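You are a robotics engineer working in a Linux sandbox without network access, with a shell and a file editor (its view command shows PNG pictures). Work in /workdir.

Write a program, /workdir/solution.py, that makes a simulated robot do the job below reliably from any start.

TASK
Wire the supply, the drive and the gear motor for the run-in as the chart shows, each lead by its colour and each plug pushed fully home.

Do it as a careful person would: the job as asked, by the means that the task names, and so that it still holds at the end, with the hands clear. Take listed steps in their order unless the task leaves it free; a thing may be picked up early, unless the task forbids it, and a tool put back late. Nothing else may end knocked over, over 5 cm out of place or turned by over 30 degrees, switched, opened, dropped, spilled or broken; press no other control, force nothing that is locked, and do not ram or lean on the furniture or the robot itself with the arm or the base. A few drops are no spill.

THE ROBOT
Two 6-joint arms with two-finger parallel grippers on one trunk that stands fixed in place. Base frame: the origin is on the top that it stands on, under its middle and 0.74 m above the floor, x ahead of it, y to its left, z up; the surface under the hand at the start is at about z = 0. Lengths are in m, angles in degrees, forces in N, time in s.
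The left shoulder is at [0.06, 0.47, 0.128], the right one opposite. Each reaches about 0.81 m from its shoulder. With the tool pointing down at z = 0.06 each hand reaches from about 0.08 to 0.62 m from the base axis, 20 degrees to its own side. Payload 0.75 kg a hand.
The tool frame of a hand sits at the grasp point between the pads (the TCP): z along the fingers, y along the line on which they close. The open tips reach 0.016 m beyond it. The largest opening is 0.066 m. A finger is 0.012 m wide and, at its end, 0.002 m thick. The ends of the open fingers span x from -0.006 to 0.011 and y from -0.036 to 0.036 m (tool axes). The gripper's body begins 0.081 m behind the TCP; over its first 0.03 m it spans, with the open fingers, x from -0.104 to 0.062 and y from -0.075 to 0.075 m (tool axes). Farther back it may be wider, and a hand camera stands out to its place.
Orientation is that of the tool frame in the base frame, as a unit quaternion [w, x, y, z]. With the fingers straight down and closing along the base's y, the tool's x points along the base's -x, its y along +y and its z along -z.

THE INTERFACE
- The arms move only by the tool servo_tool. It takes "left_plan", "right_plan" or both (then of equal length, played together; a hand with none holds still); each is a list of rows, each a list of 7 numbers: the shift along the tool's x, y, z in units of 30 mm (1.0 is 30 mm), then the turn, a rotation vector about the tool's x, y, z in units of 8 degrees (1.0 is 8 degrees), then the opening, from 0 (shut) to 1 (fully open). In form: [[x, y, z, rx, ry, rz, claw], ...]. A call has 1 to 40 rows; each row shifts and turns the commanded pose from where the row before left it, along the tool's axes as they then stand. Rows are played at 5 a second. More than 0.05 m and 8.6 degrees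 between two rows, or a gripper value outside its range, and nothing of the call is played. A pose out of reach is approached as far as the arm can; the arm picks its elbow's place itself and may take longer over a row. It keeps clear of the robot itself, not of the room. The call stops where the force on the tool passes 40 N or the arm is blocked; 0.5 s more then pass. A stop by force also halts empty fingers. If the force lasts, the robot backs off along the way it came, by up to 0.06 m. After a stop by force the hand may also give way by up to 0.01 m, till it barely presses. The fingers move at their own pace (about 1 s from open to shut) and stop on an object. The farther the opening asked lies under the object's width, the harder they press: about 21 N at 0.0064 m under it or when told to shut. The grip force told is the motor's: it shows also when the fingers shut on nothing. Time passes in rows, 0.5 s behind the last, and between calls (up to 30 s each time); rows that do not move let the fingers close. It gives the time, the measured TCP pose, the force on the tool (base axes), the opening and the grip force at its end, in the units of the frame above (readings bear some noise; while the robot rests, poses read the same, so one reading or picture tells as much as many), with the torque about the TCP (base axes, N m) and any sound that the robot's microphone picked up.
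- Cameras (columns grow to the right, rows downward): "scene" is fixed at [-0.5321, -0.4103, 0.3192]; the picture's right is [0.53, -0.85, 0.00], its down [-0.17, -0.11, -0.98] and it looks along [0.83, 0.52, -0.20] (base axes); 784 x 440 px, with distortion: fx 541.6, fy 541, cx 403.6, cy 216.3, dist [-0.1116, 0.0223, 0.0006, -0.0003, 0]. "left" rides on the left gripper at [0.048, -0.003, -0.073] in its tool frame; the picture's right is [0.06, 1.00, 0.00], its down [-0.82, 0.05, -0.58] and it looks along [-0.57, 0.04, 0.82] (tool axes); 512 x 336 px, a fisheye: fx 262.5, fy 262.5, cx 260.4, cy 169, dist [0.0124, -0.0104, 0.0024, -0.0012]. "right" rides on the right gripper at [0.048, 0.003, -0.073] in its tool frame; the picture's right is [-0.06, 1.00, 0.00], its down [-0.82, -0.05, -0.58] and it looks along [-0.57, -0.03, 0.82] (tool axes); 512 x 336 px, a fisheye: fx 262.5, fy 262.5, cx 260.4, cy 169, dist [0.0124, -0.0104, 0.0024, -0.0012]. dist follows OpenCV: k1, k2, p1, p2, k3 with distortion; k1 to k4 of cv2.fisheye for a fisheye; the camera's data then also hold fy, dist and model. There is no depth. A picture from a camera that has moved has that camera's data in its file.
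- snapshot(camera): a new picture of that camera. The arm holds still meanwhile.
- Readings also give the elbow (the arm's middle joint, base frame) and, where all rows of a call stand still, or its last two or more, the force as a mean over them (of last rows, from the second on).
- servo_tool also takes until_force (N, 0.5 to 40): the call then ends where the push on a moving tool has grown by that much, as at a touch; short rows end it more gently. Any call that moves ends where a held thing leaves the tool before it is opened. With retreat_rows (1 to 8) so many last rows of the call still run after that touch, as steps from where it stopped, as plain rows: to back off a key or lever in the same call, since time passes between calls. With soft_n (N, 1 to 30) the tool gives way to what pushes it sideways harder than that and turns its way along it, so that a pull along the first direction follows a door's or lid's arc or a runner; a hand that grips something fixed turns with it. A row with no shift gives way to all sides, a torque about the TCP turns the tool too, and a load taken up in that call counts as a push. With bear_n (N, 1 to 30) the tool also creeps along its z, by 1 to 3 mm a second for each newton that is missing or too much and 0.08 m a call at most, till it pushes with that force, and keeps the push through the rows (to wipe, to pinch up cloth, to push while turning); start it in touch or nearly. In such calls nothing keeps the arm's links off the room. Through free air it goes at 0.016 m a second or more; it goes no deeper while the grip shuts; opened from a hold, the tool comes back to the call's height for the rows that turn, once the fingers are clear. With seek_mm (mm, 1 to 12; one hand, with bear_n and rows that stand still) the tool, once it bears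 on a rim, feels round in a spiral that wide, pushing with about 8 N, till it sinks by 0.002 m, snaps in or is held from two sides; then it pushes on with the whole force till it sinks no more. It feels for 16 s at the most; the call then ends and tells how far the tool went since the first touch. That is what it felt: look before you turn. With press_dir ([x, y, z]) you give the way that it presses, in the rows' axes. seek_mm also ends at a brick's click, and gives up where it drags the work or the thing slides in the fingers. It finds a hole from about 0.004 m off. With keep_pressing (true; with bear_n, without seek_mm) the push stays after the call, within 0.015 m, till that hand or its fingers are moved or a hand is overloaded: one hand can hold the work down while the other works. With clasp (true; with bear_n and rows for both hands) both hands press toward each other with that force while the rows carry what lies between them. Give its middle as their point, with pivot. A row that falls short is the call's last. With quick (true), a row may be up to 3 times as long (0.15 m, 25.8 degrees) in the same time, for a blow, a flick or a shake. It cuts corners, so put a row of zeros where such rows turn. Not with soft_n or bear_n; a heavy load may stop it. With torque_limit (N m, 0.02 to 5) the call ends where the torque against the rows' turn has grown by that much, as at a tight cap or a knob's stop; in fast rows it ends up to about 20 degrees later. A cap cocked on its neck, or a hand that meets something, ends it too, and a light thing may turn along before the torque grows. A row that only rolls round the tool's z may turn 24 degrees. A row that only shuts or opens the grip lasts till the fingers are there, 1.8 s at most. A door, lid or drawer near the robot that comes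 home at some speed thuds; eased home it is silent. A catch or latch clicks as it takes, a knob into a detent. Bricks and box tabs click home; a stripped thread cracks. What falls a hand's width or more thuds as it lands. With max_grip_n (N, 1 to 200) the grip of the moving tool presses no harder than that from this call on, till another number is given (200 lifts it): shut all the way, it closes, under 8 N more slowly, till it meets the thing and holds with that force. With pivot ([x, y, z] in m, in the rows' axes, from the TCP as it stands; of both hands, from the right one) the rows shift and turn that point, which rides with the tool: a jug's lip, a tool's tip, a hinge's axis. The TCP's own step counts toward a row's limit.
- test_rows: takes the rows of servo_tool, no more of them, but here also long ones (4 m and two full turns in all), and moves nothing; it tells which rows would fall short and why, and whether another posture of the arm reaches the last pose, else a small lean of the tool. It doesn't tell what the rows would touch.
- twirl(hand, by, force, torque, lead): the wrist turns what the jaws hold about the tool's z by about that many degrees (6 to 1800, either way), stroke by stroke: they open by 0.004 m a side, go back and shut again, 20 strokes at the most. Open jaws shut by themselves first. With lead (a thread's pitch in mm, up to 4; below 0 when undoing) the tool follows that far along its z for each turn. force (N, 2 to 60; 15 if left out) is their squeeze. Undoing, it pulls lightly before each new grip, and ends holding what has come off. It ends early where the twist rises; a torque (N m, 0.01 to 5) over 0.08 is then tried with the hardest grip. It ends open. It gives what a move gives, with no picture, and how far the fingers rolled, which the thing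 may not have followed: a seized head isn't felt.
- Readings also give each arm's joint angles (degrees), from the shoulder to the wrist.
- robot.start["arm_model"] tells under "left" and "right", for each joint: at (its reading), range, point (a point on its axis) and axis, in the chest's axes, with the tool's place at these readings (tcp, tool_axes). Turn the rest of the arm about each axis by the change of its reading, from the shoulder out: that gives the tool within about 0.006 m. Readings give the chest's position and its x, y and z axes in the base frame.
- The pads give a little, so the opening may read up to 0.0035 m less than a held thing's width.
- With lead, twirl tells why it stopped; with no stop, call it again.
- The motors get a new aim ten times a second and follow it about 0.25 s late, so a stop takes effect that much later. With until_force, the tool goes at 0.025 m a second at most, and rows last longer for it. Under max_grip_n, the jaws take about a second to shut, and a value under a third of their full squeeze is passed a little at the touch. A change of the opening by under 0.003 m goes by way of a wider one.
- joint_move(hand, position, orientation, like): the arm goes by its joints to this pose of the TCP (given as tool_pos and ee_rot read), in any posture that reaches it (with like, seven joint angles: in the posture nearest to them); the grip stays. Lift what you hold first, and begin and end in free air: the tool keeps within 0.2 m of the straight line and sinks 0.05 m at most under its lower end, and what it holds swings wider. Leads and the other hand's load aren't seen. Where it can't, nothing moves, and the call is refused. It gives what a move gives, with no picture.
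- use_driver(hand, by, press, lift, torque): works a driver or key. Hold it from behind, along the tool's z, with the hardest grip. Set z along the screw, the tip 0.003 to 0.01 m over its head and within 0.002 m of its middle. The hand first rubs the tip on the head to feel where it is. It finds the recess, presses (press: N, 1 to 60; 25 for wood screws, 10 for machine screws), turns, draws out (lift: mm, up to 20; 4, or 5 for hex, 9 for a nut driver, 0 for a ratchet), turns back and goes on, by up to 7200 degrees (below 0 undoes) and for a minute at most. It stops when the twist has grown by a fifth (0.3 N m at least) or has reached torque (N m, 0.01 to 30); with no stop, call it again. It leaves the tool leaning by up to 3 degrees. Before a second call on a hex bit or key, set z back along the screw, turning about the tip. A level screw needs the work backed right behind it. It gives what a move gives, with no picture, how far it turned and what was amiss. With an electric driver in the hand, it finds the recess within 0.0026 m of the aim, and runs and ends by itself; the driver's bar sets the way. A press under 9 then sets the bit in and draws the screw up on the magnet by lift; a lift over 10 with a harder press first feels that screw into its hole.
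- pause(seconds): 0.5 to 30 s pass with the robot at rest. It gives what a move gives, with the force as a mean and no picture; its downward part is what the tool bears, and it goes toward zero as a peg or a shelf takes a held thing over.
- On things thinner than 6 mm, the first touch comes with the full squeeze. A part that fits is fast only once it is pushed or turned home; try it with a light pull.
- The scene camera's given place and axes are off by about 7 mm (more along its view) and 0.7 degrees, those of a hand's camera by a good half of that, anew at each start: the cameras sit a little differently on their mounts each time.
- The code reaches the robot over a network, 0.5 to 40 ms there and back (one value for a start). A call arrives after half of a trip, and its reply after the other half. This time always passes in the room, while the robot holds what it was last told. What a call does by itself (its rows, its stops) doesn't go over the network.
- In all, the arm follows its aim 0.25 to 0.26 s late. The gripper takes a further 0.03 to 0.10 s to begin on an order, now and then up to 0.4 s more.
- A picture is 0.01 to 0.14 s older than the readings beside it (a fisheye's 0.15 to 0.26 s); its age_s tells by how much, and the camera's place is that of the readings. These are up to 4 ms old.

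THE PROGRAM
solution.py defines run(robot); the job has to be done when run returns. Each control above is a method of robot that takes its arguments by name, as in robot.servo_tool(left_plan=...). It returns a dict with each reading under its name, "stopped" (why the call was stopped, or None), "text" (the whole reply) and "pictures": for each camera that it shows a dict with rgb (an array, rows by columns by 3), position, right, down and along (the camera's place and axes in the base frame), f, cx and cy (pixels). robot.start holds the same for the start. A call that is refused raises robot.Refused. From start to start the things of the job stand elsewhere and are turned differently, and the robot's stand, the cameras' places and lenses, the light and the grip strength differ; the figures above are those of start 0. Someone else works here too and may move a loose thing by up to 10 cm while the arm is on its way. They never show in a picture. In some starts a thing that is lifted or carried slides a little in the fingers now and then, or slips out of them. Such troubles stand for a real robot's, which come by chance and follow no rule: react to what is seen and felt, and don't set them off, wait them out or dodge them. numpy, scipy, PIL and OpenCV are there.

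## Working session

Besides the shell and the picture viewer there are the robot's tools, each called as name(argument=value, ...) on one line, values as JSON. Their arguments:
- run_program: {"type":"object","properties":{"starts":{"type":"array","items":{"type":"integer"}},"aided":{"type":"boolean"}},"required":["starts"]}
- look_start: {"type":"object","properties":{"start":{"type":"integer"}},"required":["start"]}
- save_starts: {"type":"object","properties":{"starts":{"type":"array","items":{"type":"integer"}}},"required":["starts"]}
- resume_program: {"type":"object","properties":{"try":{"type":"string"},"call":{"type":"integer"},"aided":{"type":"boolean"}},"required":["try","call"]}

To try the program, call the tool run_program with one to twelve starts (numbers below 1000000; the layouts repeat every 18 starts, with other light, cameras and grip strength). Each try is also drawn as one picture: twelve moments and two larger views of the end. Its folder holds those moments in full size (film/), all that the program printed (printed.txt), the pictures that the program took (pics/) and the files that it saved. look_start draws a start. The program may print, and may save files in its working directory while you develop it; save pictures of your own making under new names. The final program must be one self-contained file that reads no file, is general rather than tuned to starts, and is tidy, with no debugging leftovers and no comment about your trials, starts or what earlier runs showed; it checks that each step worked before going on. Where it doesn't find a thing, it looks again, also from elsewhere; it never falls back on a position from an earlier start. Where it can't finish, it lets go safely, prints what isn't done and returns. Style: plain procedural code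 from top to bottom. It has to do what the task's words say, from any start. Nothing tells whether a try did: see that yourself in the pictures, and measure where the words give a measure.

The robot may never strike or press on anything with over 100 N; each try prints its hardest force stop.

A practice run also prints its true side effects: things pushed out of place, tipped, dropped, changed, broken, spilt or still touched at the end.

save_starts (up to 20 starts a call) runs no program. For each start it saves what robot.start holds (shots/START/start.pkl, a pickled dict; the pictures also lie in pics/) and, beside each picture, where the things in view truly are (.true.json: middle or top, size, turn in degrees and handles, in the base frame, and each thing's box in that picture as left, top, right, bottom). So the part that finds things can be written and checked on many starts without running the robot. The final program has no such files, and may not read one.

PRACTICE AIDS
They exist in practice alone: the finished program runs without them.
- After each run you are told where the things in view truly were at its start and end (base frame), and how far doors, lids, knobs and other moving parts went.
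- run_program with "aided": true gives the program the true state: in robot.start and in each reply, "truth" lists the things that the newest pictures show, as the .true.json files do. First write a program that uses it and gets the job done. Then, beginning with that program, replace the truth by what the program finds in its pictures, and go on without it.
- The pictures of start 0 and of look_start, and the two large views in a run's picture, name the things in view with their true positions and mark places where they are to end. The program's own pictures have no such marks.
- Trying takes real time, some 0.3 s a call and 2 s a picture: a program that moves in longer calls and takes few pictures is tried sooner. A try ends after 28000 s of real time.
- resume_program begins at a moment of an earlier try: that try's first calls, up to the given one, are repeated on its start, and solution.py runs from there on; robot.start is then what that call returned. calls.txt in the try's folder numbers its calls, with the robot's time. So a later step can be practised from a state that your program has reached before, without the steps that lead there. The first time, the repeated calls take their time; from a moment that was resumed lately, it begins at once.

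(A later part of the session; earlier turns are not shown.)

```bash
cd /workdir; cat src/j_insert.py src/k_run.py
```

```text
# ---------------------------------------------------------------- plugging in

def sharp_camera(job, view):
    """The camera's pose, set right by the discs that the view shows."""
    discs = disc_edges(view, camera_of(job, view), 8)
    if not discs:
        return camera_of(job, view)

    def residual(x):
        misses = disc_misses(view, camera_of(job, dict(view, q=view["q"] + x)), discs)
        return (misses + job[view["hand"]]["errors"][17]) / EDGE_NOISE

    return camera_of(job, dict(view, q=view["q"] + least_squares(residual, np.zeros(6), np.zeros(6), np.full(6, 0.1))))


def aim_pose(colour, name, held, roll, gap):
    """The tool's pose that has the held plug square before a socket, the pin's tip this far from the face."""
    return compose((socket_place(name) - [gap + PIN_LENGTH[colour], 0, 0], rot_x(roll)), invert(held))


def entry_for(job, grip, held, margin):
    """The best roll, stand-off and lift with which the hand can bring the held plug home, or None.

    The wrist may not turn so far from where it took the plug that it winds up the cable.
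    """
    hand, colour, name, best = grip["hand"], grip["colour"], grip["socket"], (np.inf, None)
    for roll, (stand_off, lift) in itertools.product((0,) if colour == "green" else ENTRY_ROLLS, STAND_OFFS[int(grip["pitch"] < 0):]):
        cost = abs(roll) / 20 + (STAND_OFFS[0][0] - stand_off) / 0.006
        home = aim_pose(colour, name, held, roll, -PIN_LENGTH[colour])
        q = feasible(job, hand, home, 0.024, margin) if cost < best[0] else None
        if q is not None and abs(wound_heading(job, hand, q) - grip["wound"]) < grip.get("most turn", 165):
            before = aim_pose(colour, name, held, roll, stand_off)
            joints = [q] + [feasible(job, hand, moved(before, [0, 0, rise]), 0.024, margin) for rise in (0, lift)]
            if all(each is not None for each in joints) and np.ptp(joints, axis=0).max() < 40:
                best = min(best, (cost + softness(joints[1]), (roll, stand_off, lift)), key=lambda option: option[0])
    return best[1]


def beside_disc(view, camera, name):
    """The view without the socket's disc, against which a plug of the same colour has no outline."""
    rim = project(view, apply(invert(camera), disc_rim(name, radius=DISC_RADIUS + 0.0015)))
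    return dict(view, open=cv2.fillPoly(view["open"].copy(), [np.round(rim).astype(np.int32)], 0))


def see_held(job, grip, held, touching):
    """The plug's pose in the hand, if it is made out, and how far the tip's true place is off the arm's reading.

    The plug is taken to sit as before unless it fits clearly better tilted, or slid away.
    """
    hand, colour = grip["hand"], grip["colour"]
    view = look(job, hand)
    camera = sharp_camera(job, view)
    view = beside_disc(view, camera, grip["socket"])
    true_tool = compose(camera, invert(camera_in_tool(job[hand])))
    fits, rise, roll = [], 0.0012 if touching else 0.0004, 2.0 if colour == "green" else 0.1
    loose = [0.005, 0.0005, 0.002, 3 * roll, 12, 3], (14, 8, 4, 3, 3)
    for doubt, tilt, spread, reaches in ((0.0, 0, [0.002, 0.0004, rise, roll, 0.4, 1], (6, 3, 3)),
                                         (0.1, 0, [0.002, 0.0004, rise, roll, 5, 1], (7, 4, 3)),
                                         (0.2, 0, *loose), (0.25, 22, *loose), (0.25, -22, *loose)):
        plug, share = fit_plug(view, colour, camera, compose(true_tool, tilted(held, tilt)), spread, reaches, touching)
        fits.append((share - doubt, compose(invert(true_tool), plug)))
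        note("   held", round(share, 2), *show_held(fits[-1][1]))
        if share > 0.85:
            break
    share, held = max(fits, key=lambda fit: fit[0])
    tip = apply(held, [PIN_LENGTH[colour], 0, 0])
    note("   tip", ((apply(true_tool, tip) - socket_place(grip["socket"])) * 1000).round(1), "off", ((apply(tool(job, hand), tip) - apply(true_tool, tip)) * 1000).round(1))
    return (held if share > 0.25 and holds(job, grip) else None), apply(tool(job, hand), tip) - apply(true_tool, tip)


def line_up(job, hand, pose, tip):
    """Creep up to a pose until the tip is in line with its place there."""
    for back in (0.003, 0.001, 0.0, 0.0, 0.0):
        if not follow(job, hand, [job[hand]["q"] + nudge_for(job, hand, moved(pose, [-back, 0, 0]), tip)], learn=0.35):
            return
        miss = apply(tool(job, hand), tip) - apply(pose, tip)
        if back < 0.002 and np.linalg.norm(miss[1:]) < 0.0004:
            return


def sideways_give(job, hand):
    """How far the soft arm gives way along the faces for each metre that it gives way under a push toward them."""
    slope = job[hand]["footing"][1] @ jacobian(hand, job[hand]["q"])[:3]
    give = slope @ (slope[0] / JOINT_STIFFNESS)
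    return give[1] / give[0]


def push_home(job, hand, pose, tip, mouth):
    """Push the tip in, counted from its pose at the face, until it bears up; gives its depth and if it snapped home.

    What the force reads at first is the friction of the joints.  The push is gentle until the tip is past the mouth.
    """
    already, lean, snapped, forces = len(job["heard"]), np.zeros(3), False, []
    depth = command = (apply(tool(job, hand), tip) - apply(pose, tip))[0]
    while command < 0.05:
        command += 0.002 if snapped else 0.0035
        aside = (depth > 0.0025) * (command - depth) * sideways_give(job, hand)
        free = slide(job, hand, moved(pose, lean + [command, aside, 0]), learn=0.0)
        depth = (apply(tool(job, hand), tip) - apply(pose, tip))[0]
        note("   push", round(command * 1000), ((apply(tool(job, hand), tip) - apply(pose, tip)) * 1000).round(1), job[hand]["force"], (lean * 1000).round(1))
        forces.append(-job[hand]["footing"][1][0] @ job[hand]["force"])
        friction = np.clip(max(forces[0], forces[:2][-1] - 3), 2, 11)
        most_push, most_lead = (13, 0.013) if snapped else (17, 0.025) if depth > mouth else (10, 0.011)
        snapped = "snap" in job["heard"][already:]
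        if not free or forces[-1] > most_push + friction or command - depth > most_lead + 0.0006 * friction:
            break
        if depth > 0.0025 and not snapped:
            lean -= (apply(tool(job, hand), PAD) - apply(pose, PAD)) * [0, 0.7, 0.7]
    return depth, snapped


def carry(job, hand, held, goal):
    job[hand]["load"] = [np.r_[apply(held, [x, 0, 0]), radius] for x, radius in ((0.008, 0.005), (-0.007, 0.008), (-0.03, 0.008))]
    arrived = go(job, hand, goal, margin=0.008)
    job[hand]["load"] = []
    return arrived


def dragged(end, start, goal):
    """The pose in which a lead's free end comes to lie as the cable is led from one place to another."""
    for place in np.linspace(start, goal, 8):
        apart = (end - place) * [1, 1, 0]
        end = place + unit(apart) * min(np.linalg.norm(apart), np.sqrt(LEASH ** 2 - place[2] ** 2) - 0.06)
    return lying(end + unit(apart) * BODY_LENGTH / 2, np.degrees(np.arctan2(apart[1], apart[0])), LYING_HEIGHT)


def pull_through(job, grip, held, end):
    """Draw the lead out and up, so that its other end slides from under the rest and comes to lie before its socket.

    The cable leaves the held plug straight back.  Turned far while it hangs, it would roll the square plug over.
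    """
    hand, colour = grip["hand"], grip["colour"]
    name = next(name for name in job["chart"][colour] if name != grip["socket"])
    start, own = middle_of(grip["plug"]), SOCKETS[grip["socket"]][1]
    side, options = np.sign(own - SOCKETS[name][1]), []
    above = [other for other in wired(job) if beyond_arc(job, other, np.linspace(start, end, 20)).min() < -0.005]
    below = [other for other in wired(job) if other not in above]
    for x, out, z, heading in itertools.product((-0.07, -0.1, -0.13), np.arange(0, 0.17, 0.02), np.arange(0.09, 0.27, 0.025), (78, 60, 40, 0)):
        plug = lying(np.array([x, own + side * out]) + rot_z(side * heading)[:2, 0] * BODY_LENGTH / 2, side * heading, z)
        trailing = dragged(end, apply(grip["plug"], BEHIND), apply(plug, BEHIND))
        caught = any(beyond_arc(job, other, middle_of(trailing)) * beyond_arc(job, other, before_socket(name)) < 0 for other in above)
        propped = max(under_arcs(job, below, apply(trailing, [-back, 0, 0])) for back in (0.06, 0.09, 0.12))
        twist = abs(wrap(heading_of(trailing) + 180 - side * heading)) * z / (2.5 if colour == "green" else 15)
        options.append((waiting_cost(job, colour, name, trailing) + 5 * caught + 2.5 * propped + twist
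                        + curl_cost(colour, [grip["socket"]], trailing) + z / 0.25 + out / 0.3 + abs(x + 0.1) / 0.2, plug, trailing))
    for _, plug, trailing in sorted(options, key=lambda option: option[0]):
        goal = feasible(job, hand, compose(plug, invert(held)), 0.02, 0.02)
        if goal is not None and abs(wound_heading(job, hand, goal) - wound_heading(job, hand, job[hand]["q"])) < 180:
            note("pull", start[:2], "to", middle_of(plug), round(heading_of(plug)), "end", end[:2], "->", middle_of(trailing)[:2], round(heading_of(trailing)))
            job["expected"][colour] = middle_of(trailing)
            return carry(job, hand, held, goal)
    return True


def plug_in(job, grip, held):
    """Carry the held plug to its socket and push it home; True if it snapped in."""
    hand, colour, name = grip["hand"], grip["colour"], grip["socket"]
    entry = entry_for(job, grip, held, 0.002) or entry_for(job, grip, held, -0.003)
    if entry is None:
        return False
    roll, stand_off, lift = entry
    arrived = carry(job, hand, held, joints_for(job, hand, moved(aim_pose(colour, name, held, roll, stand_off), [0, 0, lift])))
    checkpoint(job, grip=grip, held=held)
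    misses, jams, mouth = 0, 0, PIN_LENGTH[colour] / 4
    for _ in SEARCH_HEIGHTS if arrived else ():
        if jams > 2 or not (holds(job, grip) and slide(job, hand, aim_pose(colour, name, held, roll, stand_off))):
            break
        held, off = see_held(job, grip, held, False)
        if held is None or any(feasible(job, hand, aim_pose(colour, name, held, roll, gap), 0.024, -0.004) is None
                               for gap in (0.009, -PIN_LENGTH[colour])):
            note("   lost, or no room to push")
            break
        tip = apply(held, [PIN_LENGTH[colour], 0, 0])
        pose = moved(aim_pose(colour, name, held, roll, 0), off + [0, 0, SEARCH_HEIGHTS[misses]])
        slide(job, hand, moved(pose, [-0.009, 0, 0]))
        line_up(job, hand, moved(pose, [-0.002, 0, 0]), tip)
        depth, snapped = push_home(job, hand, pose, tip, mouth)
        if snapped:
            return True
        held = see_held(job, grip, held, depth < mouth)[0] or held
        misses, jams = misses + int(depth < mouth), jams + int(depth >= mouth)
        while stand_off > 0.013 and feasible(job, hand, aim_pose(colour, name, held, roll, stand_off), 0.024, 0.0) is None:
            stand_off -= 0.003
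    return False


def plug_gap(job, view, colour, name):
    """How far the plug's body stands off its socket in a view; None where the socket holds no plug."""
    camera = sharp_camera(job, view)
    home = socket_place(name), np.eye(3)
    plug, share = fit_plug(beside_disc(view, camera, name), colour, camera, home, [0.003, 0.0005, 0.0002, 3, 1, 2], (7, 4, 3))
    shown = lead_likeness(sample(view["image"], project(view, apply(compose(invert(camera), home), BODY_POINTS[2:]))), colour).mean()
    note("   home?", name, round(share, 2), round(shown, 2), ((plug[0] - socket_place(name)) * 1000).round(1), turn_of(plug[1]).round(1))
    return -plug[0][0] if share > 0.35 else 0.0 if shown > 0.5 else None


def checking_grips(job, colour, name):
    """Ways for a hand to hover over a socket, ready to press its plug: the hand, the plug's pose in it and its roll."""
    plug, without = lying(np.zeros(2), 0, LYING_HEIGHT), dict(job, plugged=[other for other in job["plugged"] if other != name])
    hands = sorted(HANDS, key=lambda each: stretch(job, each, socket_place(name)) + 0.8 * (each != job["working"]))
    for hand, pitch in itertools.product(hands, (27, 18, 9, 5, 2, -1)):
        grip = {"hand": hand, "colour": colour, "socket": name, "plug": plug, "spot": body_spot(plug), "cable": False,
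                "swing": 0, "pitch": pitch, "roll": 0, "back": rear_hold(pitch), "wound": 0, "most turn": np.inf}
        held = held_pose(grip_pose(grip), grip)
        entry = entry_for(without, grip, held, 0.0)
        for back in () if entry is None else (0.05, 0.04, 0.06, 0.03):
            home = aim_pose(colour, name, held, entry[0], -PIN_LENGTH[colour])
            above = feasible(job, hand, backed_off(home, back), 0.034, 0.002)
            if above is not None:
                yield hand, held, entry[0], above


def confirm(job, colour, name):
    """Look at a socket whose plug snapped in, and press the plug home if it stands off; False if it is seen not to be in."""
    presses, looked = 0, False
    grips = itertools.cycle(itertools.islice(checking_grips(job, colour, name), 3))
    for hand, held, roll, above in itertools.islice(grips, MOST_PRESSES + 1):
        work_with(job, hand)
        if not go(job, hand, above, 0.034, 0.008):
            continue
        gap, looked = plug_gap(job, look(job, hand), colour, name), True
        if gap is not None and gap < (0.002 if presses else 0.0013):
            return True
        if gap is not None and presses < MOST_PRESSES:
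            at_face, presses = aim_pose(colour, name, held, roll, 0), presses + 1
            pose = moved(at_face, [PIN_LENGTH[colour] - gap, 0, 0])
            if slide(job, hand, backed_off(pose, 0.006)) and slide(job, hand, pose):
                send(job, hand, [], 0.0, rest=5)
                push_home(job, hand, at_face, apply(held, [PIN_LENGTH[colour], 0, 0]), 0.0)
            let_go(job, hand, 0.026)
    return not looked


STAND_OFFS = ((0.028, 0.03), (0.018, 0.025), (0.012, 0.01))
ENTRY_ROLLS = (0, 10, -10, 20, -20, 25, -25, 30, -30, 40, -40, 48, -48)
JOINT_STIFFNESS = np.array([2.6, 4.0, 4.9, 1.2, 2.4, 0.2])
LEASH = 0.315
MOST_PRESSES = 4
BEHIND = np.array([-0.115, 0.0, 0.0])
SEARCH_HEIGHTS = (0.0, 0.0, 0.0015, -0.0015, 0.003, -0.003)


# ---------------------------------------------------------------- the job

def put_back(job, grip):
    """Lay a plug that did not go in back on the bench."""
    hand = grip["hand"]
    place, axes = tool(job, hand)
    slide(job, hand, (np.r_[min(place[0], -0.055), place[1:]], axes), learn=0.0)
    if job[hand]["opening"] < 0.001:
        let_go(job, hand, grip["opening"])
    else:
        draw_back(job, hand)
        lay_down(job, grip)


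def work_on(job, grip):
    """Take one step with a lead: plug one end in, or lay it where it can be taken.  True if a plug went home."""
    note("GRIP", *show_grip(grip))
    colour, hand, name = grip["colour"], grip["hand"], grip["socket"]
    others = [(plug, 0.6) for plug in free_plugs(job, colour) if plug is not grip["plug"]]
    towing = towed_plug(job, colour, grip["plug"]) is not None
    end = middle_of(others[0][0]) if others else apply(grip["plug"], [-CABLE_LENGTH - 0.06, 0, 0])
    job["expected"][colour] = middle_of(grip["plug"])
    grip = take_hold(job, grip)
    if grip is None:
        return False
    held = held_pose(tool(job, hand), grip, job[hand]["opening"])
    draw_back(job, hand)
    if not holds(job, grip):
        note("slipped")
        put_back(job, grip)
    elif name is None:
        lay_down(job, grip)
    elif (len(open_sockets(job, colour)) == 1 or pull_through(job, grip, held, end)) and plug_in(job, grip, held):
        let_go(job, hand, 0.026)
        job["plugged"].append(name)
        job["setbacks"] = {each: min(count, PATIENCE) * (each != colour) for each, count in job["setbacks"].items()}
        check_plug(job, colour, name)
    else:
        put_back(job, grip)
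    forget(job, colour)
    if name not in job["plugged"] and not towing:
        job["lying"][colour], job["expected"][colour] = others, tool(job, hand)[0]
    return name in job["plugged"]


def check_plug(job, colour, name):
    if not confirm(job, colour, name):
        job["plugged"].remove(name)
        job["expected"].pop(colour, None)
        job["setbacks"][colour] += 1
        forget(job, colour)


def check_plugs(job):
    """Look at every plug that was put in; True if all are still home."""
    job["heard"], count = "", len(job["plugged"])
    for name in sorted(job["plugged"], key=lambda name: SOCKETS[name][1] * own_side(job, job["working"]), reverse=True):
        check_plug(job, SOCKETS[name][0], name)
    return len(job["plugged"]) == count


def unfinished(job):
    return [colour for colour in COLOURS if open_sockets(job, colour) and job["setbacks"][colour] < MOST_SETBACKS and job["steps"] < MOST_STEPS]


def hindrances(job, colour):
    """For each other lead, how much this one's arc would hang in the way of the plug that is to be taken next."""
    return {other: max([under_arcs(job, [colour], middle_of(plug)) for plug in plugs_to_take(job, other)], default=0.0)
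            for other in unfinished(job) if other != colour}


def reluctance(job, colour):
    """A begun lead comes first, then one that lies free, is in no other's way and need not climb over an arc later.

    Where the middle of the bench is out of reach the inner sockets come first; but before that the green lead is towed
    clear, as the others might drag it there.
    """
    plugs, begun = plugs_to_take(job, colour), len(open_sockets(job, colour)) == 1
    crowded = min([12 * crowding(job, colour, apply(plug, ROOM_POINTS)) for plug in plugs], default=2.0)
    behind = ramp(np.mean([middle_of(plug)[0] for plug in free_plugs(job, colour)] or [0.0]), -0.11, -0.16)
    enclosed = sum(beyond_arc(job, colour, middle_of(plug)) < 0 for other in hindrances(job, colour) for plug in plugs_to_take(job, other))
    outward = abs(SOCKETS[next_socket(job, colour)][1])
    urgent = colour == "green" and bool(towing_plugs(job, colour))
    order = 120 * outward - 12 * urgent if inner_first(job, colour) and not begun else -5 * outward
    return (3 * sum(hindrances(job, colour).values()) + min(crowded, 2.0) + 0.4 * enclosed - 2 * behind + order
            + 0.7 * max(0, job["setbacks"][colour] - 1) - 5 * begun)


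def wire_up(job):
    while unfinished(job):
        colour = min(unfinished(job), key=lambda each: reluctance(job, each))
        job["steps"] += 1
        checkpoint(job)
        note("== LEAD", colour, len(job["plugged"]), list(job["setbacks"].values()), {each: round(float(reluctance(job, each)), 1) for each in unfinished(job)})
        survey(job, colour)
        in_way = [other for other, amount in hindrances(job, colour).items() if amount > 0.7 and job["setbacks"][other] < 2]
        if in_way and len(open_sockets(job, colour)) == 2 and not towing_plugs(job, colour):
            colour = in_way[0]
            grip = shifting_grip(job, colour)
        elif roll_flat(job, colour):
            job["setbacks"][colour] += 1
            continue
        else:
            grip = plugging_grip(job, colour) or shifting_grip(job, colour)
        if grip is None:
            note("no grip for", colour)
            job["setbacks"][colour] += 1
            forget(job, colour)
        if grip is None or not work_on(job, grip):
            job["setbacks"][colour] += 1
            if not filled_sockets(job, colour):
                survey(job, colour)
        if "pop" in job["heard"]:
            check_plugs(job)


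def run(robot):
    job = new_job(robot)
    try:
        if get_ready(job):
            wire_up(job)
            while not check_plugs(job):
                wire_up(job)
            for hand in HANDS:
                park(job, hand)
    except robot.Refused as refusal:
        print(f"The robot refused a call: {refusal}")
        robot.servo_tool(**{hand + "_plan": [[0, 0, 0, 0, 0, 0, 0.5]] * 5 for hand in HANDS})
    for colour in COLOURS:
        for name in open_sockets(job, colour):
            print(f"Not done: the {colour} lead is not plugged into {name}.")


MOST_SETBACKS = 14
MOST_STEPS = 60
```

```bash
cd /workdir; cat src/d_calib.py src/e_plug.py
```

```text
# ---------------------------------------------------------------- calibration on the sockets

def camera_in_tool(arm, errors=None):
    errors = arm["errors"] if errors is None else errors
    return arm["mount"][0] + errors[6:9], arm["mount"][1] @ turn(errors[9:12])


def camera_of(job, view, bench=None, errors=None):
    """The true pose in the bench frame of the camera that took a view."""
    arm = job[view["hand"]]
    errors = arm["errors"] if errors is None else errors
    foot = arm["footing"] if bench is None else footing(view["hand"], bench, errors)
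    return compose(foot, compose(forward(view["hand"], view["q"] + errors[:6]), camera_in_tool(arm, errors)))


def look(job, hand):
    view = dict(job["robot"].snapshot(camera=hand)["pictures"][hand])
    view.update(hand=hand, q=job[hand]["q"].copy(), opening=job[hand]["opening"])
    view["image"] = np.asarray(view["rgb"], np.float32)
    view["open"] = finger_distance(job, view)
    return view


def finger_outlines(opening, corners=None):
    """The outlines of both fingers as their camera sees them, in the tool's frame."""
    outline = FINGER_OUTLINE[:corners] + [0, opening / 2, 0]
    points = np.concatenate([np.linspace(a, b, 4, endpoint=False) + (b - a) / 8 for a, b in zip(outline, outline[1:])])
    return np.array([points, points * [1, -1, 1]])


def finger_distance(job, view):
    """For each pixel, how far it lies from the fingers and the dark corners of the picture."""
    arm = job[view["hand"]]
    rows, columns = np.indices(view["rgb"].shape[:2])
    clear = (np.hypot(columns - view["cx"], rows - view["cy"]) < 1.11 * view["f"]).astype(np.uint8)
    for outline in project(view, apply(invert(camera_in_tool(arm)), finger_outlines(view["opening"]))):
        cv2.fillPoly(clear, [np.round(outline).astype(np.int32)], 0)
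    return cv2.distanceTransform(clear, cv2.DIST_L2, 3) - (0 if arm["fingers"] else 14)


def finger_edges(job, views):
    """Points on the outline of the open fingers, from the brightest value of each pixel in these views."""
    view = dict(views[-1], image=np.max([view["image"] for view in views], axis=0))
    points = finger_outlines(view["opening"], 4)
    pixels = project(view, apply(invert(camera_in_tool(job[view["hand"]])), points))
    normals = unit(np.gradient(pixels, axis=1)[..., ::-1] * [1, -1]) * [[[1]], [[-1]]]
    edges = []
    for finger, outline, outward in zip(points, pixels, normals):
        shifts = np.stack(np.meshgrid(*[np.arange(-30, 31.0)] * 2), axis=-1).reshape(-1, 1, 2)
        bright = ramp(view["image"].max(axis=-1), 45, 80)
        step = (sample(bright, outline + shifts + 3 * outward) - sample(bright, outline + shifts - 3 * outward)).sum(axis=1)
        found, rating = find_edges(view, outline + shifts[np.argmax(step)], outward, 5,
                                   lambda inner, outer: ramp(outer.max(axis=-1) / (inner.max(axis=-1) + 1), 1.3, 1.6))
        edges.append((finger[rating > 0.5], found[rating > 0.5], outward[rating > 0.5]))
    return [view] + [np.concatenate(pair) for pair in zip(*edges)]


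def find_edges(view, pixels, normals, reach, is_edge):
    """Along each outward normal, the sub-pixel place of the nearest step from a thing to its surroundings.

    is_edge(inner, outer) rates the colours on both sides of a step from 0 to 1.  Gives the places and their ratings.
    """
    steps = np.arange(-reach - 3, reach + 3.01, 0.5)
    profile = sample(view["image"], pixels[:, None] + normals[:, None] * steps[:, None])
    inner, outer = (profile[:, 1:-11] + profile[:, :-12]) / 2, (profile[:, 11:-1] + profile[:, 12:]) / 2
    rating = is_edge(inner, outer)
    sharpness = np.linalg.norm(profile[:, 8:-4] - profile[:, 4:-8], axis=-1)
    best = np.argmax(rating * sharpness * (1 - 0.4 * abs(steps[6:-6]) / reach), axis=1)
    each = np.arange(len(pixels))
    inner, outer = inner[each, best], outer[each, best]
    window = profile[each[:, None], best[:, None] + np.arange(2, 11)]
    across = outer - inner
    weights = across + 2.0 * (across @ [0.3, 0.59, 0.11])[:, None] * [0.9, 1.77, 0.33]
    share = ((window - inner[:, None]) * weights[:, None]).sum(-1) / ((across * weights).sum(-1)[:, None] + 1e-6)
    places = pixels + normals * (steps[6:-6][best] + 2.25 - 0.5 * np.clip(share, -0.2, 1.2).sum(axis=1))[:, None]
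    return places, rating[each, best] * ramp(np.linalg.norm(across, axis=-1), 8, 20) * inside(view, places, 4)


def disc_rim(name, count=32, radius=DISC_RADIUS):
    angles = np.arange(count) * 2 * np.pi / count
    return socket_place(name) + radius * np.c_[0 * angles, np.cos(angles), np.sin(angles)]


def outline_normals(outline):
    along = np.roll(outline, -1, axis=0) - np.roll(outline, 1, axis=0)
    normals = unit(along[:, ::-1] * [1, -1])
    return normals * np.sign((normals * (outline - outline.mean(axis=0))).sum())


def face_likeness(rgb):
    top, low = rgb.max(axis=-1), rgb.min(axis=-1)
    return ramp((top - low) / (top + 10), 0.42, 0.3) * ramp(rgb[..., 1], 26, 40)


def disc_edges(view, camera, search):
    """Points of the discs' rims, their pixels and normals; search is how many pixels the camera may be off."""
    to_camera, rims = invert(camera), {}
    for name in SOCKETS:
        sight = camera[0] - socket_place(name)
        outline = project(view, apply(to_camera, disc_rim(name)))
        if -unit(sight)[0] > 0.22 and np.linalg.norm(sight) < 0.42 and inside(view, outline.mean(axis=0), 0):
            rims[name] = outline
    scores = {}
    for name, outline in rims.items():
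        middle = outline.mean(axis=0)
        shifts = np.stack(np.meshgrid(*[np.arange(-search, search + 1.0)] * 2), axis=-1)[..., None, :]
        like = likeness(view["image"], SOCKETS[name][0]) * (view["open"] > 1)
        inner = sample(like, middle + 0.72 * (outline[::2] - middle) + shifts)
        outer = sample(face_likeness(view["image"]) * (1 - like), middle + 1.3 * (outline[::2] - middle) + shifts)
        scores[name] = (inner * outer).mean(axis=-1)
    found = []
    if scores:
        together = sum(ndimage.maximum_filter(score, 1 + search // 3) ** 2 for score in scores.values())
        near = together > together.max() - 1e-6
        near = ndimage.binary_dilation(near, np.ones((3, 3)), iterations=1 + search // 5)
    for name, score in scores.items():
        score = ndimage.gaussian_filter(score, 1.0) * near
        row, column = np.unravel_index(np.argmax(score), score.shape)
        if score[row, column] < (0.5 if search > 8 else 0.2):
            continue
        colour, normals = SOCKETS[name][0], outline_normals(rims[name])
        pixels, rating = find_edges(
            view, rims[name] + [column - search, row - search], normals, 3,
            lambda inner, outer: likeness(inner, colour) * face_likeness(outer) * ramp(outer[..., 1] / (inner.min(axis=-1) + 4), 1.4, 2))
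        good = (rating > 0.5) & (sample(view["open"], pixels) > 4)
        if good.sum() >= 9:
            found.append((name, disc_rim(name)[good], pixels[good], normals[good]))
    return found


def edge_misses(view, to_camera, points, pixels, normals):
    return ((project(view, apply(to_camera, points)) - pixels) * normals).sum(axis=-1)


def disc_misses(view, camera, discs):
    points, pixels, normals = (np.concatenate([disc[k] for disc in discs]) for k in (1, 2, 3))
    return edge_misses(view, invert(camera), points, pixels, normals)


def calibrate(job):
    """Fit the bench's place, the joints' zero errors and the cameras' mounts to all views of the discs."""
    views = [view for view in job["views"] if view["discs"]]
    spread = np.r_[0.02, 0.02, 2.0, np.tile(np.r_[0.8, 0.8, 0.8, 2.0, 2.0, 3.0, [0.004] * 3, [0.3] * 3, [0.002] * 3, 0.25, 0.25, 0.3], 2)]
    whiteners = []

    def misses(x, view, wobble=0.0):
        errors = x[3:].reshape(2, -1)[HANDS.index(view["hand"])]
        return disc_misses(view, camera_of(job, dict(view, q=view["q"] + wobble), x[:3], errors), view["discs"]) + errors[17]

    def residual(x):
        parts = [whitener @ misses(x, view) for whitener, view in zip(whiteners, views)]
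        for hand, errors in zip(HANDS, x[3:].reshape(2, -1)):
            if job[hand]["fingers"]:
                view, *edges = job[hand]["fingers"]
                parts.append(edge_misses(view, invert(camera_in_tool(job[hand], errors)), *edges) / 0.7)
        return np.concatenate(parts + [np.zeros(0)])

    x = np.r_[job["bench"], job["left"]["errors"], job["right"]["errors"]]
    for view in views:
        slope = np.array([misses(x, view, step) - misses(x, view) for step in np.eye(6) * JOINT_WOBBLE])
        sizes, ways = np.linalg.eigh(slope.T @ slope + EDGE_NOISE ** 2 * np.eye(slope.shape[1]))
        whiteners.append((ways / np.sqrt(sizes)) @ ways.T)
    x = least_squares(residual, x, np.r_[job["rough bench"], np.zeros(36)], spread, rounds=5)
    job["bench"] = x[:3]
    for hand, errors in zip(HANDS, x[3:].reshape(2, -1)):
        job[hand].update(errors=errors, footing=footing(hand, x[:3], errors))


JOINT_WOBBLE = 0.05
EDGE_NOISE = 0.4
FINGER_OUTLINE = np.array([[-0.0197, 0.0051, -0.035], [-0.0018, 0.0, 0.0152], [0.0085, 0.0, 0.0162], [0.0186, 0.023, -0.035],
                           [0.0252, 0.0254, -0.0435], [0.0274, 0.027, -0.054], [0.0178, 0.0275, -0.059], [0.0174, 0.028, -0.085],
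                           [-0.037, 0.01, -0.085], [-0.0197, 0.0051, -0.035]])


# ---------------------------------------------------------------- measuring a plug

def plug_parts(colour):
    """Surface points of a plug's body and strain relief; x runs toward the pin from the front of the body."""
    angles = (np.arange(32) + 0.5) * 2 * np.pi / 32
    ring = np.c_[0 * angles, np.cos(angles), np.sin(angles)]
    half_width, half_height, corner, bevel = BOX_BODY if colour == "green" else ROUND_BODY
    core = np.sign(ring) * [0, half_width - corner, half_height - corner]
    stations = [(0, bevel), (0.3 * bevel, 0.3 * bevel), (bevel, 0), (BODY_LENGTH / 2, 0)]
    body = [core + ring * (corner - inset) - [x, 0, 0] for back, inset in stations for x in (back, BODY_LENGTH - back)]
    relief = [ring * 0.0045 - [BODY_LENGTH, 0, 0], ring * CABLE_RADIUS - [BODY_LENGTH + RELIEF_LENGTH, 0, 0]]
    return np.concatenate(body), np.concatenate(relief)


def plug_outline(view, colour, seen):
    """Points on the outline of a plug at this pose in the camera's frame, with their pixels and outward normals."""
    parts = plug_parts(colour)
    hulls = []
    for part in parts:
        corners = project(view, apply(seen, part)).astype(np.float32)
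        order = cv2.convexHull(corners, returnPoints=False).ravel()
        hulls.append((part[np.r_[order, order[0]]], corners[np.r_[order, order[0]]]))
    outline = []
    for (points, corners), (_, other) in zip(hulls, hulls[::-1]):
        run = np.r_[0, np.cumsum(np.linalg.norm(np.diff(corners, axis=0), axis=1))]
        marks = np.arange(0, run[-1], max(2.0, run[-1] / 80))
        points = np.stack([np.interp(marks, run, column) for column in points.T], axis=-1)
        pixels = project(view, apply(seen, points))
        free = np.array([cv2.pointPolygonTest(other, tuple(pixel.tolist()), True) < -2.5 for pixel in pixels])
        free &= points[:, 0] > 0.001 - BODY_LENGTH - RELIEF_LENGTH
        outline.append((points[free], pixels[free], outline_normals(pixels)[free]))
    return [np.concatenate(pair) for pair in zip(*outline)]


def dark_likeness(rgb):
    """Black plastic: dark, and not the blue of the bench in shadow."""
    r, g, b = np.moveaxis(np.asarray(rgb, np.float32), -1, 0)
    spread = (np.maximum(np.maximum(r, g), b) - np.minimum(np.minimum(r, g), b)) / (np.maximum(r, b) + 12)
    return ramp(g, 95, 70) * ramp(spread, 0.3, 0.18)


def lead_likeness(rgb, colour):
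    return dark_likeness(rgb) if colour == "black" else likeness(rgb, colour)


def plug_edges(view, colour, seen, reach):
    def is_edge(inner, outer):
        if colour == "black":
            return lead_likeness(inner, colour) * ramp(outer.max(axis=-1) - inner.max(axis=-1), 8, 20)
        return lead_likeness(inner, colour) * (1 - lead_likeness(outer, colour))

    points, pixels, normals = plug_outline(view, colour, seen)
    pixels, rating = find_edges(view, pixels, normals, reach, is_edge)
    visible = sample(view["open"], pixels) > 2
    good = visible & (rating > 0.4)
    return points[good], pixels[good], normals[good], max(visible.sum(), len(good) // 2, 1)


def shifted(pose, x):
    """A plug's pose, shifted along and turned about its own axes at the middle of its body."""
    middle = np.array([-BODY_LENGTH / 2, 0.0, 0.0])
    return compose(pose, (x[:3] + middle - turn(x[3:6]) @ middle, turn(x[3:6])))


def tilted(pose, angle):
    return shifted(pose, np.array([0, 0, 0, 0, angle, 0]))


def fit_plug(view, colour, camera, pose, spread, reaches=(7, 4, 3), touching=False):
    """Fit a plug's outline, starting at a pose known within the spread; also gives the share of the outline found.

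    The outline may seem a little swollen, most at the sides.  A touching plug has the tip of its pin on the face.
    """
    def misses(x):
        sideways = abs(points[:, 1]) / LYING_HEIGHT
        swell = x[6] + sideways ** 2 * (x[7] + x[8] * (1 + 2 * points[:, 0] / BODY_LENGTH))
        return edge_misses(view, compose(to_camera, shifted(pose, x)), points, pixels, normals) + swell

    def residual(x):
        gap = apply(shifted(pose, x), [PIN_LENGTH[colour], 0, 0])[0] - 0.0004
        return np.r_[misses(x) / (EDGE_NOISE * np.sqrt(max(len(points) / 25, 1))), touching * gap / 0.0004]

    x, to_camera, share = np.zeros(9), invert(camera), 0.0
    for reach in reaches:
        points, pixels, normals, count = plug_edges(view, colour, compose(to_camera, shifted(pose, x)), reach)
        if len(points) < 10:
            return pose, 0.0
        x = least_squares(residual, x, np.zeros(9), np.r_[spread, 0.25, 0.5, 0.4], rounds=3)
        share = np.sum(abs(misses(x)) < 1.2) / count
    return shifted(pose, x), share


BODY_LENGTH = 0.0297
ROUND_BODY = (0.0079, 0.0079, 0.0079, 0.0012)
BOX_BODY = (0.0078, 0.0073, 0.0015, 0.0015)
BOX_SHELL = (0.0055, 0.0035)
RELIEF_LENGTH = 0.011
PIN_LENGTH = {"red": 0.0132, "black": 0.0132, "orange": 0.0088, "green": 0.0122}
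LYING_HEIGHT = 0.0075
CABLE_RADIUS = 0.0023
```

```bash
cd /workdir; cat dev/sub.py; for f in /tmp/g2.py /tmp/c4.py /tmp/c5.py /tmp/c6.py dev/plan_test.py /tmp/l.sh; do echo "#### $f"; cat $f; done
```

```text
def sub(f,*pairs):
    f='/workdir/'+f; s=open(f).read()
    for a,b in zip(pairs[::2],pairs[1::2]):
        assert a in s,(f,a)
        s=s.replace(a,b)
    open(f,'w').write(s)
def put(f,name,text):
    """replace the top-level function name by text"""
    import re
    f='/workdir/'+f; s=open(f).read()
    a=s.index('def %s('%name); m=re.search(r'\n\n\n(?=\S)',s[a:]); b=a+m.start() if m else len(s.rstrip('\n'))
    text=text.strip('\n')
    s=s[:a]+text+s[b:] if text else s[:a]+s[b+3:]
    open(f,'w').write(s)
#### /tmp/g2.py
import sys; sys.path.insert(0,'/workdir/dev')
from lib import *
job=pickle.load(open('runs/043_start29/check603.pkl','rb')); job['working']='left'
print([(middle_of(p),heading_of(p),roll_of(p),s) for p,s in job['lying']['green']], next_socket(job,'green'), [socket_for(job,'green',p) for p in free_plugs(job,'green')])
plug=lying(np.array([-0.1,-0.3]),0,LYING_HEIGHT)
for pitch in (5,3,1,-1,-3):
  for back in (0.009,0.011,0.013):
    grip = {"hand": 'left', "colour": 'green', "socket": 'ENCODER', "plug": plug, "spot": body_spot(plug), "cable": False,"swing": 0, "pitch": pitch, "roll": 0, "back": back, "wound": 0, "most turn": np.inf}
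    held=held_pose(grip_pose(grip),grip); out=[]
    for gap,lift in ((-0.0122,0),(0,0),(0.009,0),(0.012,0.01),(0.018,0.025)):
        pose=moved(aim_pose('green','ENCODER',held,0,gap),[0,0,lift]); q=joints_for(job,'left',pose)
        out.append(None if q is None else (round(q[1]),round(q[2]),round(q[4]),round(1000*clearance(job,'left',q,0.024),1)))
    print(pitch,back,out)
print(can_be_plugged(job,'green','ENCODER',plug))
#### /tmp/c4.py
import sys,re; sys.path.insert(0,'/workdir/dev')
from lib import *
rows=pickle.load(open('/tmp/rows.pkl','rb'))
hit=[r for r in rows if r['T'][1]<-0.7 and abs(r['T'][2])>0.25]; free=[r for r in rows if abs(r['T'][1])<0.3]
B=hand_balls(0.0145)
cl=lambda r:(box_distance(apply(r['pose'],B[:,:3]),BOXES)-B[:,3]).min()*1000
print(np.percentile([cl(r) for r in hit],[0,5,50,95,100]),np.percentile([cl(r) for r in free],[0,1,5,50]))
job=pickle.load(open('runs/043_start29/check603.pkl','rb')); job['plugged']=[]
for h in HANDS: job[h]['q']=raised_posture(h,np.zeros(6),0.32)
plug=lying(np.array([-0.1,-0.3]),0,LYING_HEIGHT)
for pitch in (-1,2,5,7,9,12,14):
 for back in (0.005,0.011):
  for roll in (10,15,20,25,30,35,40,48):
    grip = {"hand": 'left', "colour": 'orange', "socket": 'MOTOR', "plug": plug, "spot": body_spot(plug), "cable": False,"swing": 0, "pitch": pitch, "roll": 0, "back": back}
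    held=held_pose(grip_pose(grip),grip); out=[]
    for gap,lift in ((-0.0088,0),(0,0),(0.009,0),(0.012,0.0),(0.012,0.01)):
        pose=moved(aim_pose('orange','MOTOR',held,roll,gap),[0,0,lift]); q=joints_for(job,'left',pose)
        out.append(None if q is None else (round(q[2]),round(float(1000*clearance(job,'left',q,0.024)),1)))
    if out[2] and out[0][1]>0 and out[2][1]>-8: print(pitch,back,roll,'hand %.1f'%cl({'pose':aim_pose('orange','MOTOR',held,roll,-0.0088)}),out)
#### /tmp/c5.py
import sys,re; sys.path.insert(0,'/workdir/dev')
from lib import *
B=hand_balls(0.0145)
cl=lambda r:(box_distance(apply(r['pose'],B[:,:3]),BOXES)-B[:,3]).min()*1000
job=pickle.load(open('runs/043_start29/check603.pkl','rb')); job['plugged']=eval(sys.argv[4]) if len(sys.argv)>4 else []
for h in HANDS: job[h]['q']=raised_posture(h,np.zeros(6),0.32)
plug=lying(np.array([-0.1,-0.3]),0,LYING_HEIGHT)
hand,colour,name=sys.argv[1:4]
for pitch in (5,9,14,19,25):
  for roll in (20,25,30,35,40,44,48,52,56):
    roll*=SIDE[hand]
    grip = {"hand": hand, "colour": colour, "socket": name, "plug": plug, "spot": body_spot(plug), "cable": False,"swing": 0, "pitch": pitch, "roll": 0, "back": rear_hold(pitch)}
    held=held_pose(grip_pose(grip),grip); out=[]
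    for gap,lift in ((-PIN_LENGTH[colour],0),(0,0),(0.012,0.01),(0.018,0.025),(0.028,0.03)):
        pose=moved(aim_pose(colour,name,held,roll,gap),[0,0,lift]); q=joints_for(job,hand,pose)
        out.append(None if q is None else (round(q[2]),round(q[4]),round(float(1000*clearance(job,hand,q,0.024)),1)))
    if out[2] and out[0] and out[0][2]>0 and out[2][2]>-4: print(pitch,roll,'hand %.1f'%cl({'pose':aim_pose(colour,name,held,roll,-PIN_LENGTH[colour])}),out)
#### /tmp/c6.py
import sys,re; sys.path.insert(0,'/workdir/dev')
from lib import *
for run in sys.argv[1:]:
    job,V,C=load(run); N={}; sock=None
    for l in open('runs/'+run+'/notes.txt'):
        m=re.search(r'GRIP (\w+) (\w+) (.*) body',l)
        if m: sock=m[3]
        m=re.match(r'\[(\d+)\]    push (.*)',l)
        if m: N[int(m[1])]=(sock,[float(x) for x in re.findall(r'-?\d+\.?\d*',m[2])])
    prev=None
    for c in C:
        if c[2]!='servo_tool' or c[1] not in N: continue
        hand='left' if 'left_plan' in c[3] else 'right'; r=c[4]; take_reading(job,r)
        t=tool(job,hand)
        if c[1]-1 not in N: first=t
        if r.get('heard')=='snap':
            t,p=prev; R=job[hand]['footing'][1]; J=jacobian(hand,job[hand]['q']); J=np.vstack([R@J[:3],R@J[3:]]); g=J@(J[0]/JOINT_STIFFNESS); g/=g[0]; lead=(p[0]-p[1])/1000
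            print(run[4:],hand[0],N[c[1]][0].ljust(14),'lead %2.0f'%(lead*1000),'turned',turn_of(t[1]@first[1].T).round(1),'model',(-g[3:]*lead).round(1),'yz ff',(g[1:3]*lead*1000).round(1),'lean',p[-2:])
        prev=t,N[c[1]][1]
#### dev/plan_test.py
import sys; sys.path.insert(0,'/workdir/dev')
from lib import *
L=pickle.load(open('/workdir/dev/layouts.pkl','rb'))
def make(s):
    b,P=L[s]; b2=b.copy()
    if s!=11: b2[0]=0.235; b2[2]=0
    job=pickle.load(open('/workdir/runs/021_start1/check35.pkl','rb')); job['expected']={}; job['steps']=0
    for h in HANDS: job[h]['errors']*=0; job[h]['q']=raised_posture(h,np.zeros(6),0.32)
    assume_bench(job,b2)
    for c in COLOURS:
        forget(job,c); ends=[]
        for p,h in P[c]:
            p=apply(invert(bench_pose(b2)),apply(bench_pose(b),p)); ends.append(p)
        for (p0,h),p,o in zip(P[c],ends,ends[::-1]):
            if rot_z(h)[:,0]@(p-o)<0: h+=180
            job['lying'][c].append((lying(p+rot_z(h)[:,0]*0.014,h,LYING_HEIGHT),0.9))
        draw(job,c,ends)
    return job
def draw(job,c,ends):
    cell=lambda p:tuple(np.round((p[1::-1]-MAP_GRID[0,0,1::-1])/MAP_CELL).astype(int).tolist())
    cv2.line(job['map'][c],cell(ends[0]),cell(ends[1]),1,2)
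    for p,_ in job['lying'][c]: cv2.line(job['map'][c],cell(p[0]),cell(apply(p,[-0.03,0,0])),1,7)
if __name__=='__main__':
  carry=lambda job,hand,held,goal: True
  import lib; lib.carry=carry; lib.note=lambda *a: print('        ',*a)
  for s in eval(sys.argv[1]):
    job=make(s); print('--- layout',s)
    for step in range(20):
        if not unfinished(job): break
        colour=min(unfinished(job),key=lambda e:reluctance(job,e))
        in_way=[o for o,a in hindrances(job,colour).items() if a>0.7 and job['setbacks'][o]<2]
        if in_way and len(open_sockets(job,colour))==2 and not towing_plugs(job,colour): colour=in_way[0]; g=shifting_grip(job,colour); print('   (in way)',end='')
        else: g=plugging_grip(job,colour) or shifting_grip(job,colour)
        if g is None: print('   NO GRIP',colour); job['setbacks'][colour]+=7; continue
        print('  ',*show_grip(g),'t %.0f'%time.process_time(),flush=True); h=g['hand']
        others=[p for p in free_plugs(job,colour) if p is not g['plug']]
        pose=grip_pose(g)
        if g['socket'] is None:
            rest=resting_pose(job,g,resting_places(job,colour,g['plug']))[1]; plug=g['plug'][0],rot_z(wrap(2*g['swing'])/2)@g['plug'][1]
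            new=on_edge(compose(compose(rest,invert(pose)),plug),0); print('         lay',middle_of(new)[:2],round(heading_of(new)))
            if towed_plug(job,colour,g['plug']): others=[trailing_pose(others[0],g['plug'],new)]; print('         towed',middle_of(others[0])[:2],round(heading_of(others[0])))
            forget(job,colour); job['lying'][colour]=[(new,1)]+[(o,1) for o in others]; job['setbacks'][colour]+=1
            if others: draw(job,colour,[new[0],others[0][0]])
        else:
            if others:
                job[h]['q']=joints_for(job,h,backed_off(pose,0.06)); pull_through(job,g,held_pose(pose,g),middle_of(others[0])); job[h]['q']=raised_posture(h,np.zeros(6),0.32)
                e=job['expected'].pop(colour,None); e=middle_of(dragged(middle_of(others[0]),apply(g['plug'],BEHIND),socket_place(g['socket'])-[0.115,0,0])) if e is None or inner_first(job,colour) else e; sd=np.sign(sum(SOCKETS[n][1] for n in CHART[colour])/2-SOCKETS[g['socket']][1])
            forget(job,colour); job['plugged'].append(g['socket'])
            if others: job['lying'][colour]=[(lying(e+rot_z(sd*85)[:,0]*0.015,sd*85,LYING_HEIGHT),1)]
#### /tmp/l.sh
#!/bin/bash
# short log
grep -v "^checkpoint\|   push\|held\|home?\|close fit\|  tip\|'snap'" runs/$1/notes.txt | sed 's/open 0.0.. //; s/ s\/p\/r//' | cut -c1-${2:-125}
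```

```bash
cd /workdir; /tmp/l.sh 044_start106 200 | sed -n 1,140p
```

```text
[0] bench [ 0.2244 -0.0604  0.1941] chart 24 V
[36] learnt [True, True] [31, 25]
[36] == LEAD red 0 [0, 0, 0, 0] {'red': -1.1, 'black': -0.5, 'orange': -0.9, 'green': -0.6}
[36] GRIP left red 24 V body [-0.056  0.36 ] 87 -8 14 -11 cost 1.3
[44] shut 0.0 0.014 [-0.   1.  -0.1]
[45] pull [-0.0558  0.3608] to [-0.1    0.399  0.09 ] 78 end [-0.0717  0.0053] -> [-0.0772  0.0631] -80
[66] == LEAD red 1 [0, 0, 0, 0] {'red': -3.0, 'black': -1.0, 'orange': -0.9, 'green': -0.6}
[68] survey left -0.11 0.06 0 [([-0.088, 0.058], -74, 0, 1.0)]
[68] GRIP left red + body [-0.088  0.058] -74 0 19 0 cost 0.9
[75] shut 0.0 0.0138 [ 0.7 -1.   0.9]
[97] == LEAD orange 2 [0, 0, 0, 0] {'black': -1.0, 'orange': -1.1, 'green': -0.6}
[97] GRIP right orange motor POWER body [-0.104 -0.186] -90 0 19 0 cost 0.0
[105] shut 0.0 0.0139 [-0.5 -0.4 -0.6]
[106] pull [-0.1041 -0.1854] to [-0.1   -0.331  0.115] -78 end [-0.101   0.1709] -> [-0.1076 -0.0002] 87
[126] == LEAD orange 3 [0, 0, 0, 0] {'black': -1.0, 'orange': -3.1, 'green': -1.3}
[128] survey right -0.11 0.06 0 [([-0.112, 0.003], 92, 0, 0.95)]
[128] GRIP right orange MOTOR body [-0.112  0.003] 92 0 19 0 cost 0.0
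[135] shut 0.0 0.0142 [-0.8  0.9 -0.3]
[158] == LEAD green 4 [0, 0, 0, 0] {'black': -1.0, 'green': -1.3}
[158] GRIP right green None cable [-0.088 -0.266] 90 180 0 0 cost 3.3
[164] shut 0.0 0.0024 [-1.2 -0.5 -0.3]
[165] lay down at [-0.1005 -0.2073  0.0157] [-87.0427   0.       0.    ] 
[172] survey right -0.11 0.21 0 [([-0.106, -0.238], -76, 0, 1.0), ([-0.031, 0.042], 81, 0, 0.96)]
[172] == LEAD green 4 [0, 0, 0, 1] {'black': -1.0, 'green': -1.2}
[172] GRIP right green motor ENCODER body [-0.106 -0.238] -76 0 19 0 cost 0.0
[174] not there [([-0.105, -0.237], -77, -90, 1.0), ([-0.031, 0.042], 81, 0, 0.96)]
[174] == LEAD black 4 [0, 0, 0, 2] {'black': -1.0, 'green': -0.6}
[174] GRIP left black 0 V body [-0.038  0.154] 77 0 14 -11 cost 0.8
[182] shut 0.0 0.0145 [ 0.5 -1.1  0.8]
[183] pull [-0.0376  0.1548] to [-0.1    0.239  0.09 ] 0 end [-0.051  -0.1945] -> [-0.1087  0.0151] -68
[204] == LEAD black 5 [0, 0, 0, 2] {'black': -3.1, 'green': -0.6}
[206] survey left -0.11 0.06 0 [([-0.069, -0.058], -93, 0, 0.92)]
[206] GRIP left black None cable [-0.058  0.026] 90 180 0 10 cost 4.3
[212] shut 0.0 0.0028 [-0.8  0.4 -0. ]
[213] lay down at [-0.0967  0.0834  0.0159] [-86.6281   0.      10.    ] 
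[218] == LEAD black 5 [0, 1, 0, 2] {'black': -3.1, 'green': -0.6}
[220] survey left -0.11 0.06 0 [([-0.091, 0.0], -84, 0, 1.0)]
[220] GRIP left black - body [-0.091  0.   ] -84 0 19 0 cost 2.4
[227] shut 0.0 0.0139 [ 0.2 -1.   0.1]
[250] == LEAD green 6 [0, 0, 0, 2] {'green': -0.6}
[250] GRIP right green None body [-0.105 -0.237] -73 180 10 0 cost 0.7
[258] shut 0.0 0.0142 [-1.3  0.2  0.2]
[259] lay down at [-0.1606 -0.209   0.0184] [120.  10.   0.] 
[266] survey right -0.14 0.25 -20 [([-0.163, -0.211], -55, 0, 0.95), ([-0.026, 0.05], 80, -90, 0.6)]
[266] == LEAD green 6 [0, 0, 0, 3] {'green': 0.1}
[266] GRIP right green motor ENCODER body [-0.163 -0.211] -55 0 19 0 cost 0.0
[268] not there [([-0.163, -0.211], -56, -90, 0.94), ([-0.026, 0.05], 80, -90, 0.6)]
[268] == LEAD green 6 [0, 0, 0, 4] {'green': 0.8}
[271] ROLL right [-0.163 -0.209] -54 -71 [126.   0. -33.] [-0.172 -0.184  0.016] [126.  -0.  44.]
[275] neck 0.0058 [-1.58 -1.19  7.17]
[283] now [([-0.169, -0.217], -62, -90, 0.85), ([-0.026, 0.05], 80, -90, 0.6)]
[283] == LEAD green 6 [0, 0, 0, 5] {'green': 1.5}
[286] ROLL right [-0.168 -0.22 ] -62 -90 [118.  -0.  44.] [-0.175 -0.195  0.017] [122.   0. -33.]
[290] neck 0.0069 [ 2.22  1.33 11.95]
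[298] now [([-0.151, -0.208], -45, 16, 0.85), ([-0.026, 0.05], 80, -90, 0.6)]
[298] == LEAD green 6 [0, 0, 0, 6] {'green': 2.2}
[298] GRIP right green motor ENCODER body [-0.151 -0.208] -45 0 19 -5 cost 0.4
[300] not there [([-0.149, -0.211], -49, -90, 0.95), ([-0.026, 0.05], 80, -90, 0.6)]
[300] == LEAD green 6 [0, 0, 0, 7] {'green': 2.9}
[302] == LEAD green 6 [0, 0, 0, 8] {'green': 3.6}
[302] GRIP right green motor ENCODER body [-0.153 -0.207] -48 0 25 0 cost 1.0
[304] not there [([-0.151, -0.21], -49, -76, 0.92), ([-0.026, 0.05], 80, -90, 0.6)]
[304] == LEAD green 6 [0, 0, 0, 9] {'green': 4.3}
[306] == LEAD green 6 [0, 0, 0, 10] {'green': 5.0}
[306] GRIP right green motor ENCODER body [-0.154 -0.207] -48 0 9 0 cost 2.1
[308] not there [([-0.15, -0.21], -49, -77, 0.95), ([-0.026, 0.05], 80, -90, 0.6)]
[308] == LEAD green 6 [0, 0, 0, 11] {'green': 5.7}
[311] ROLL right [-0.152 -0.208] -48 -55 [-48.   0.  11.] [-0.16  -0.188  0.016] [-48.  -0. -44.]
[315] neck 0.0059 [0.65 0.98 4.04]
[323] now [([-0.153, -0.212], -50, -90, 0.81), ([-0.026, 0.05], 80, -90, 0.6)]
[323] == LEAD green 6 [0, 0, 0, 12] {'green': 6.4}
[326] ROLL right [-0.151 -0.213] -49 -90 [131.   0.  44.] [-0.173 -0.198  0.017] [131.  -0. -33.]
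[330] neck 0.0068 [2.59 4.41 8.63]
[338] now [([-0.146, -0.208], -39, -70, 0.83), ([-0.026, 0.05], 80, -90, 0.6)]
[338] == LEAD green 6 [0, 0, 0, 13] {'green': 7.1}
```

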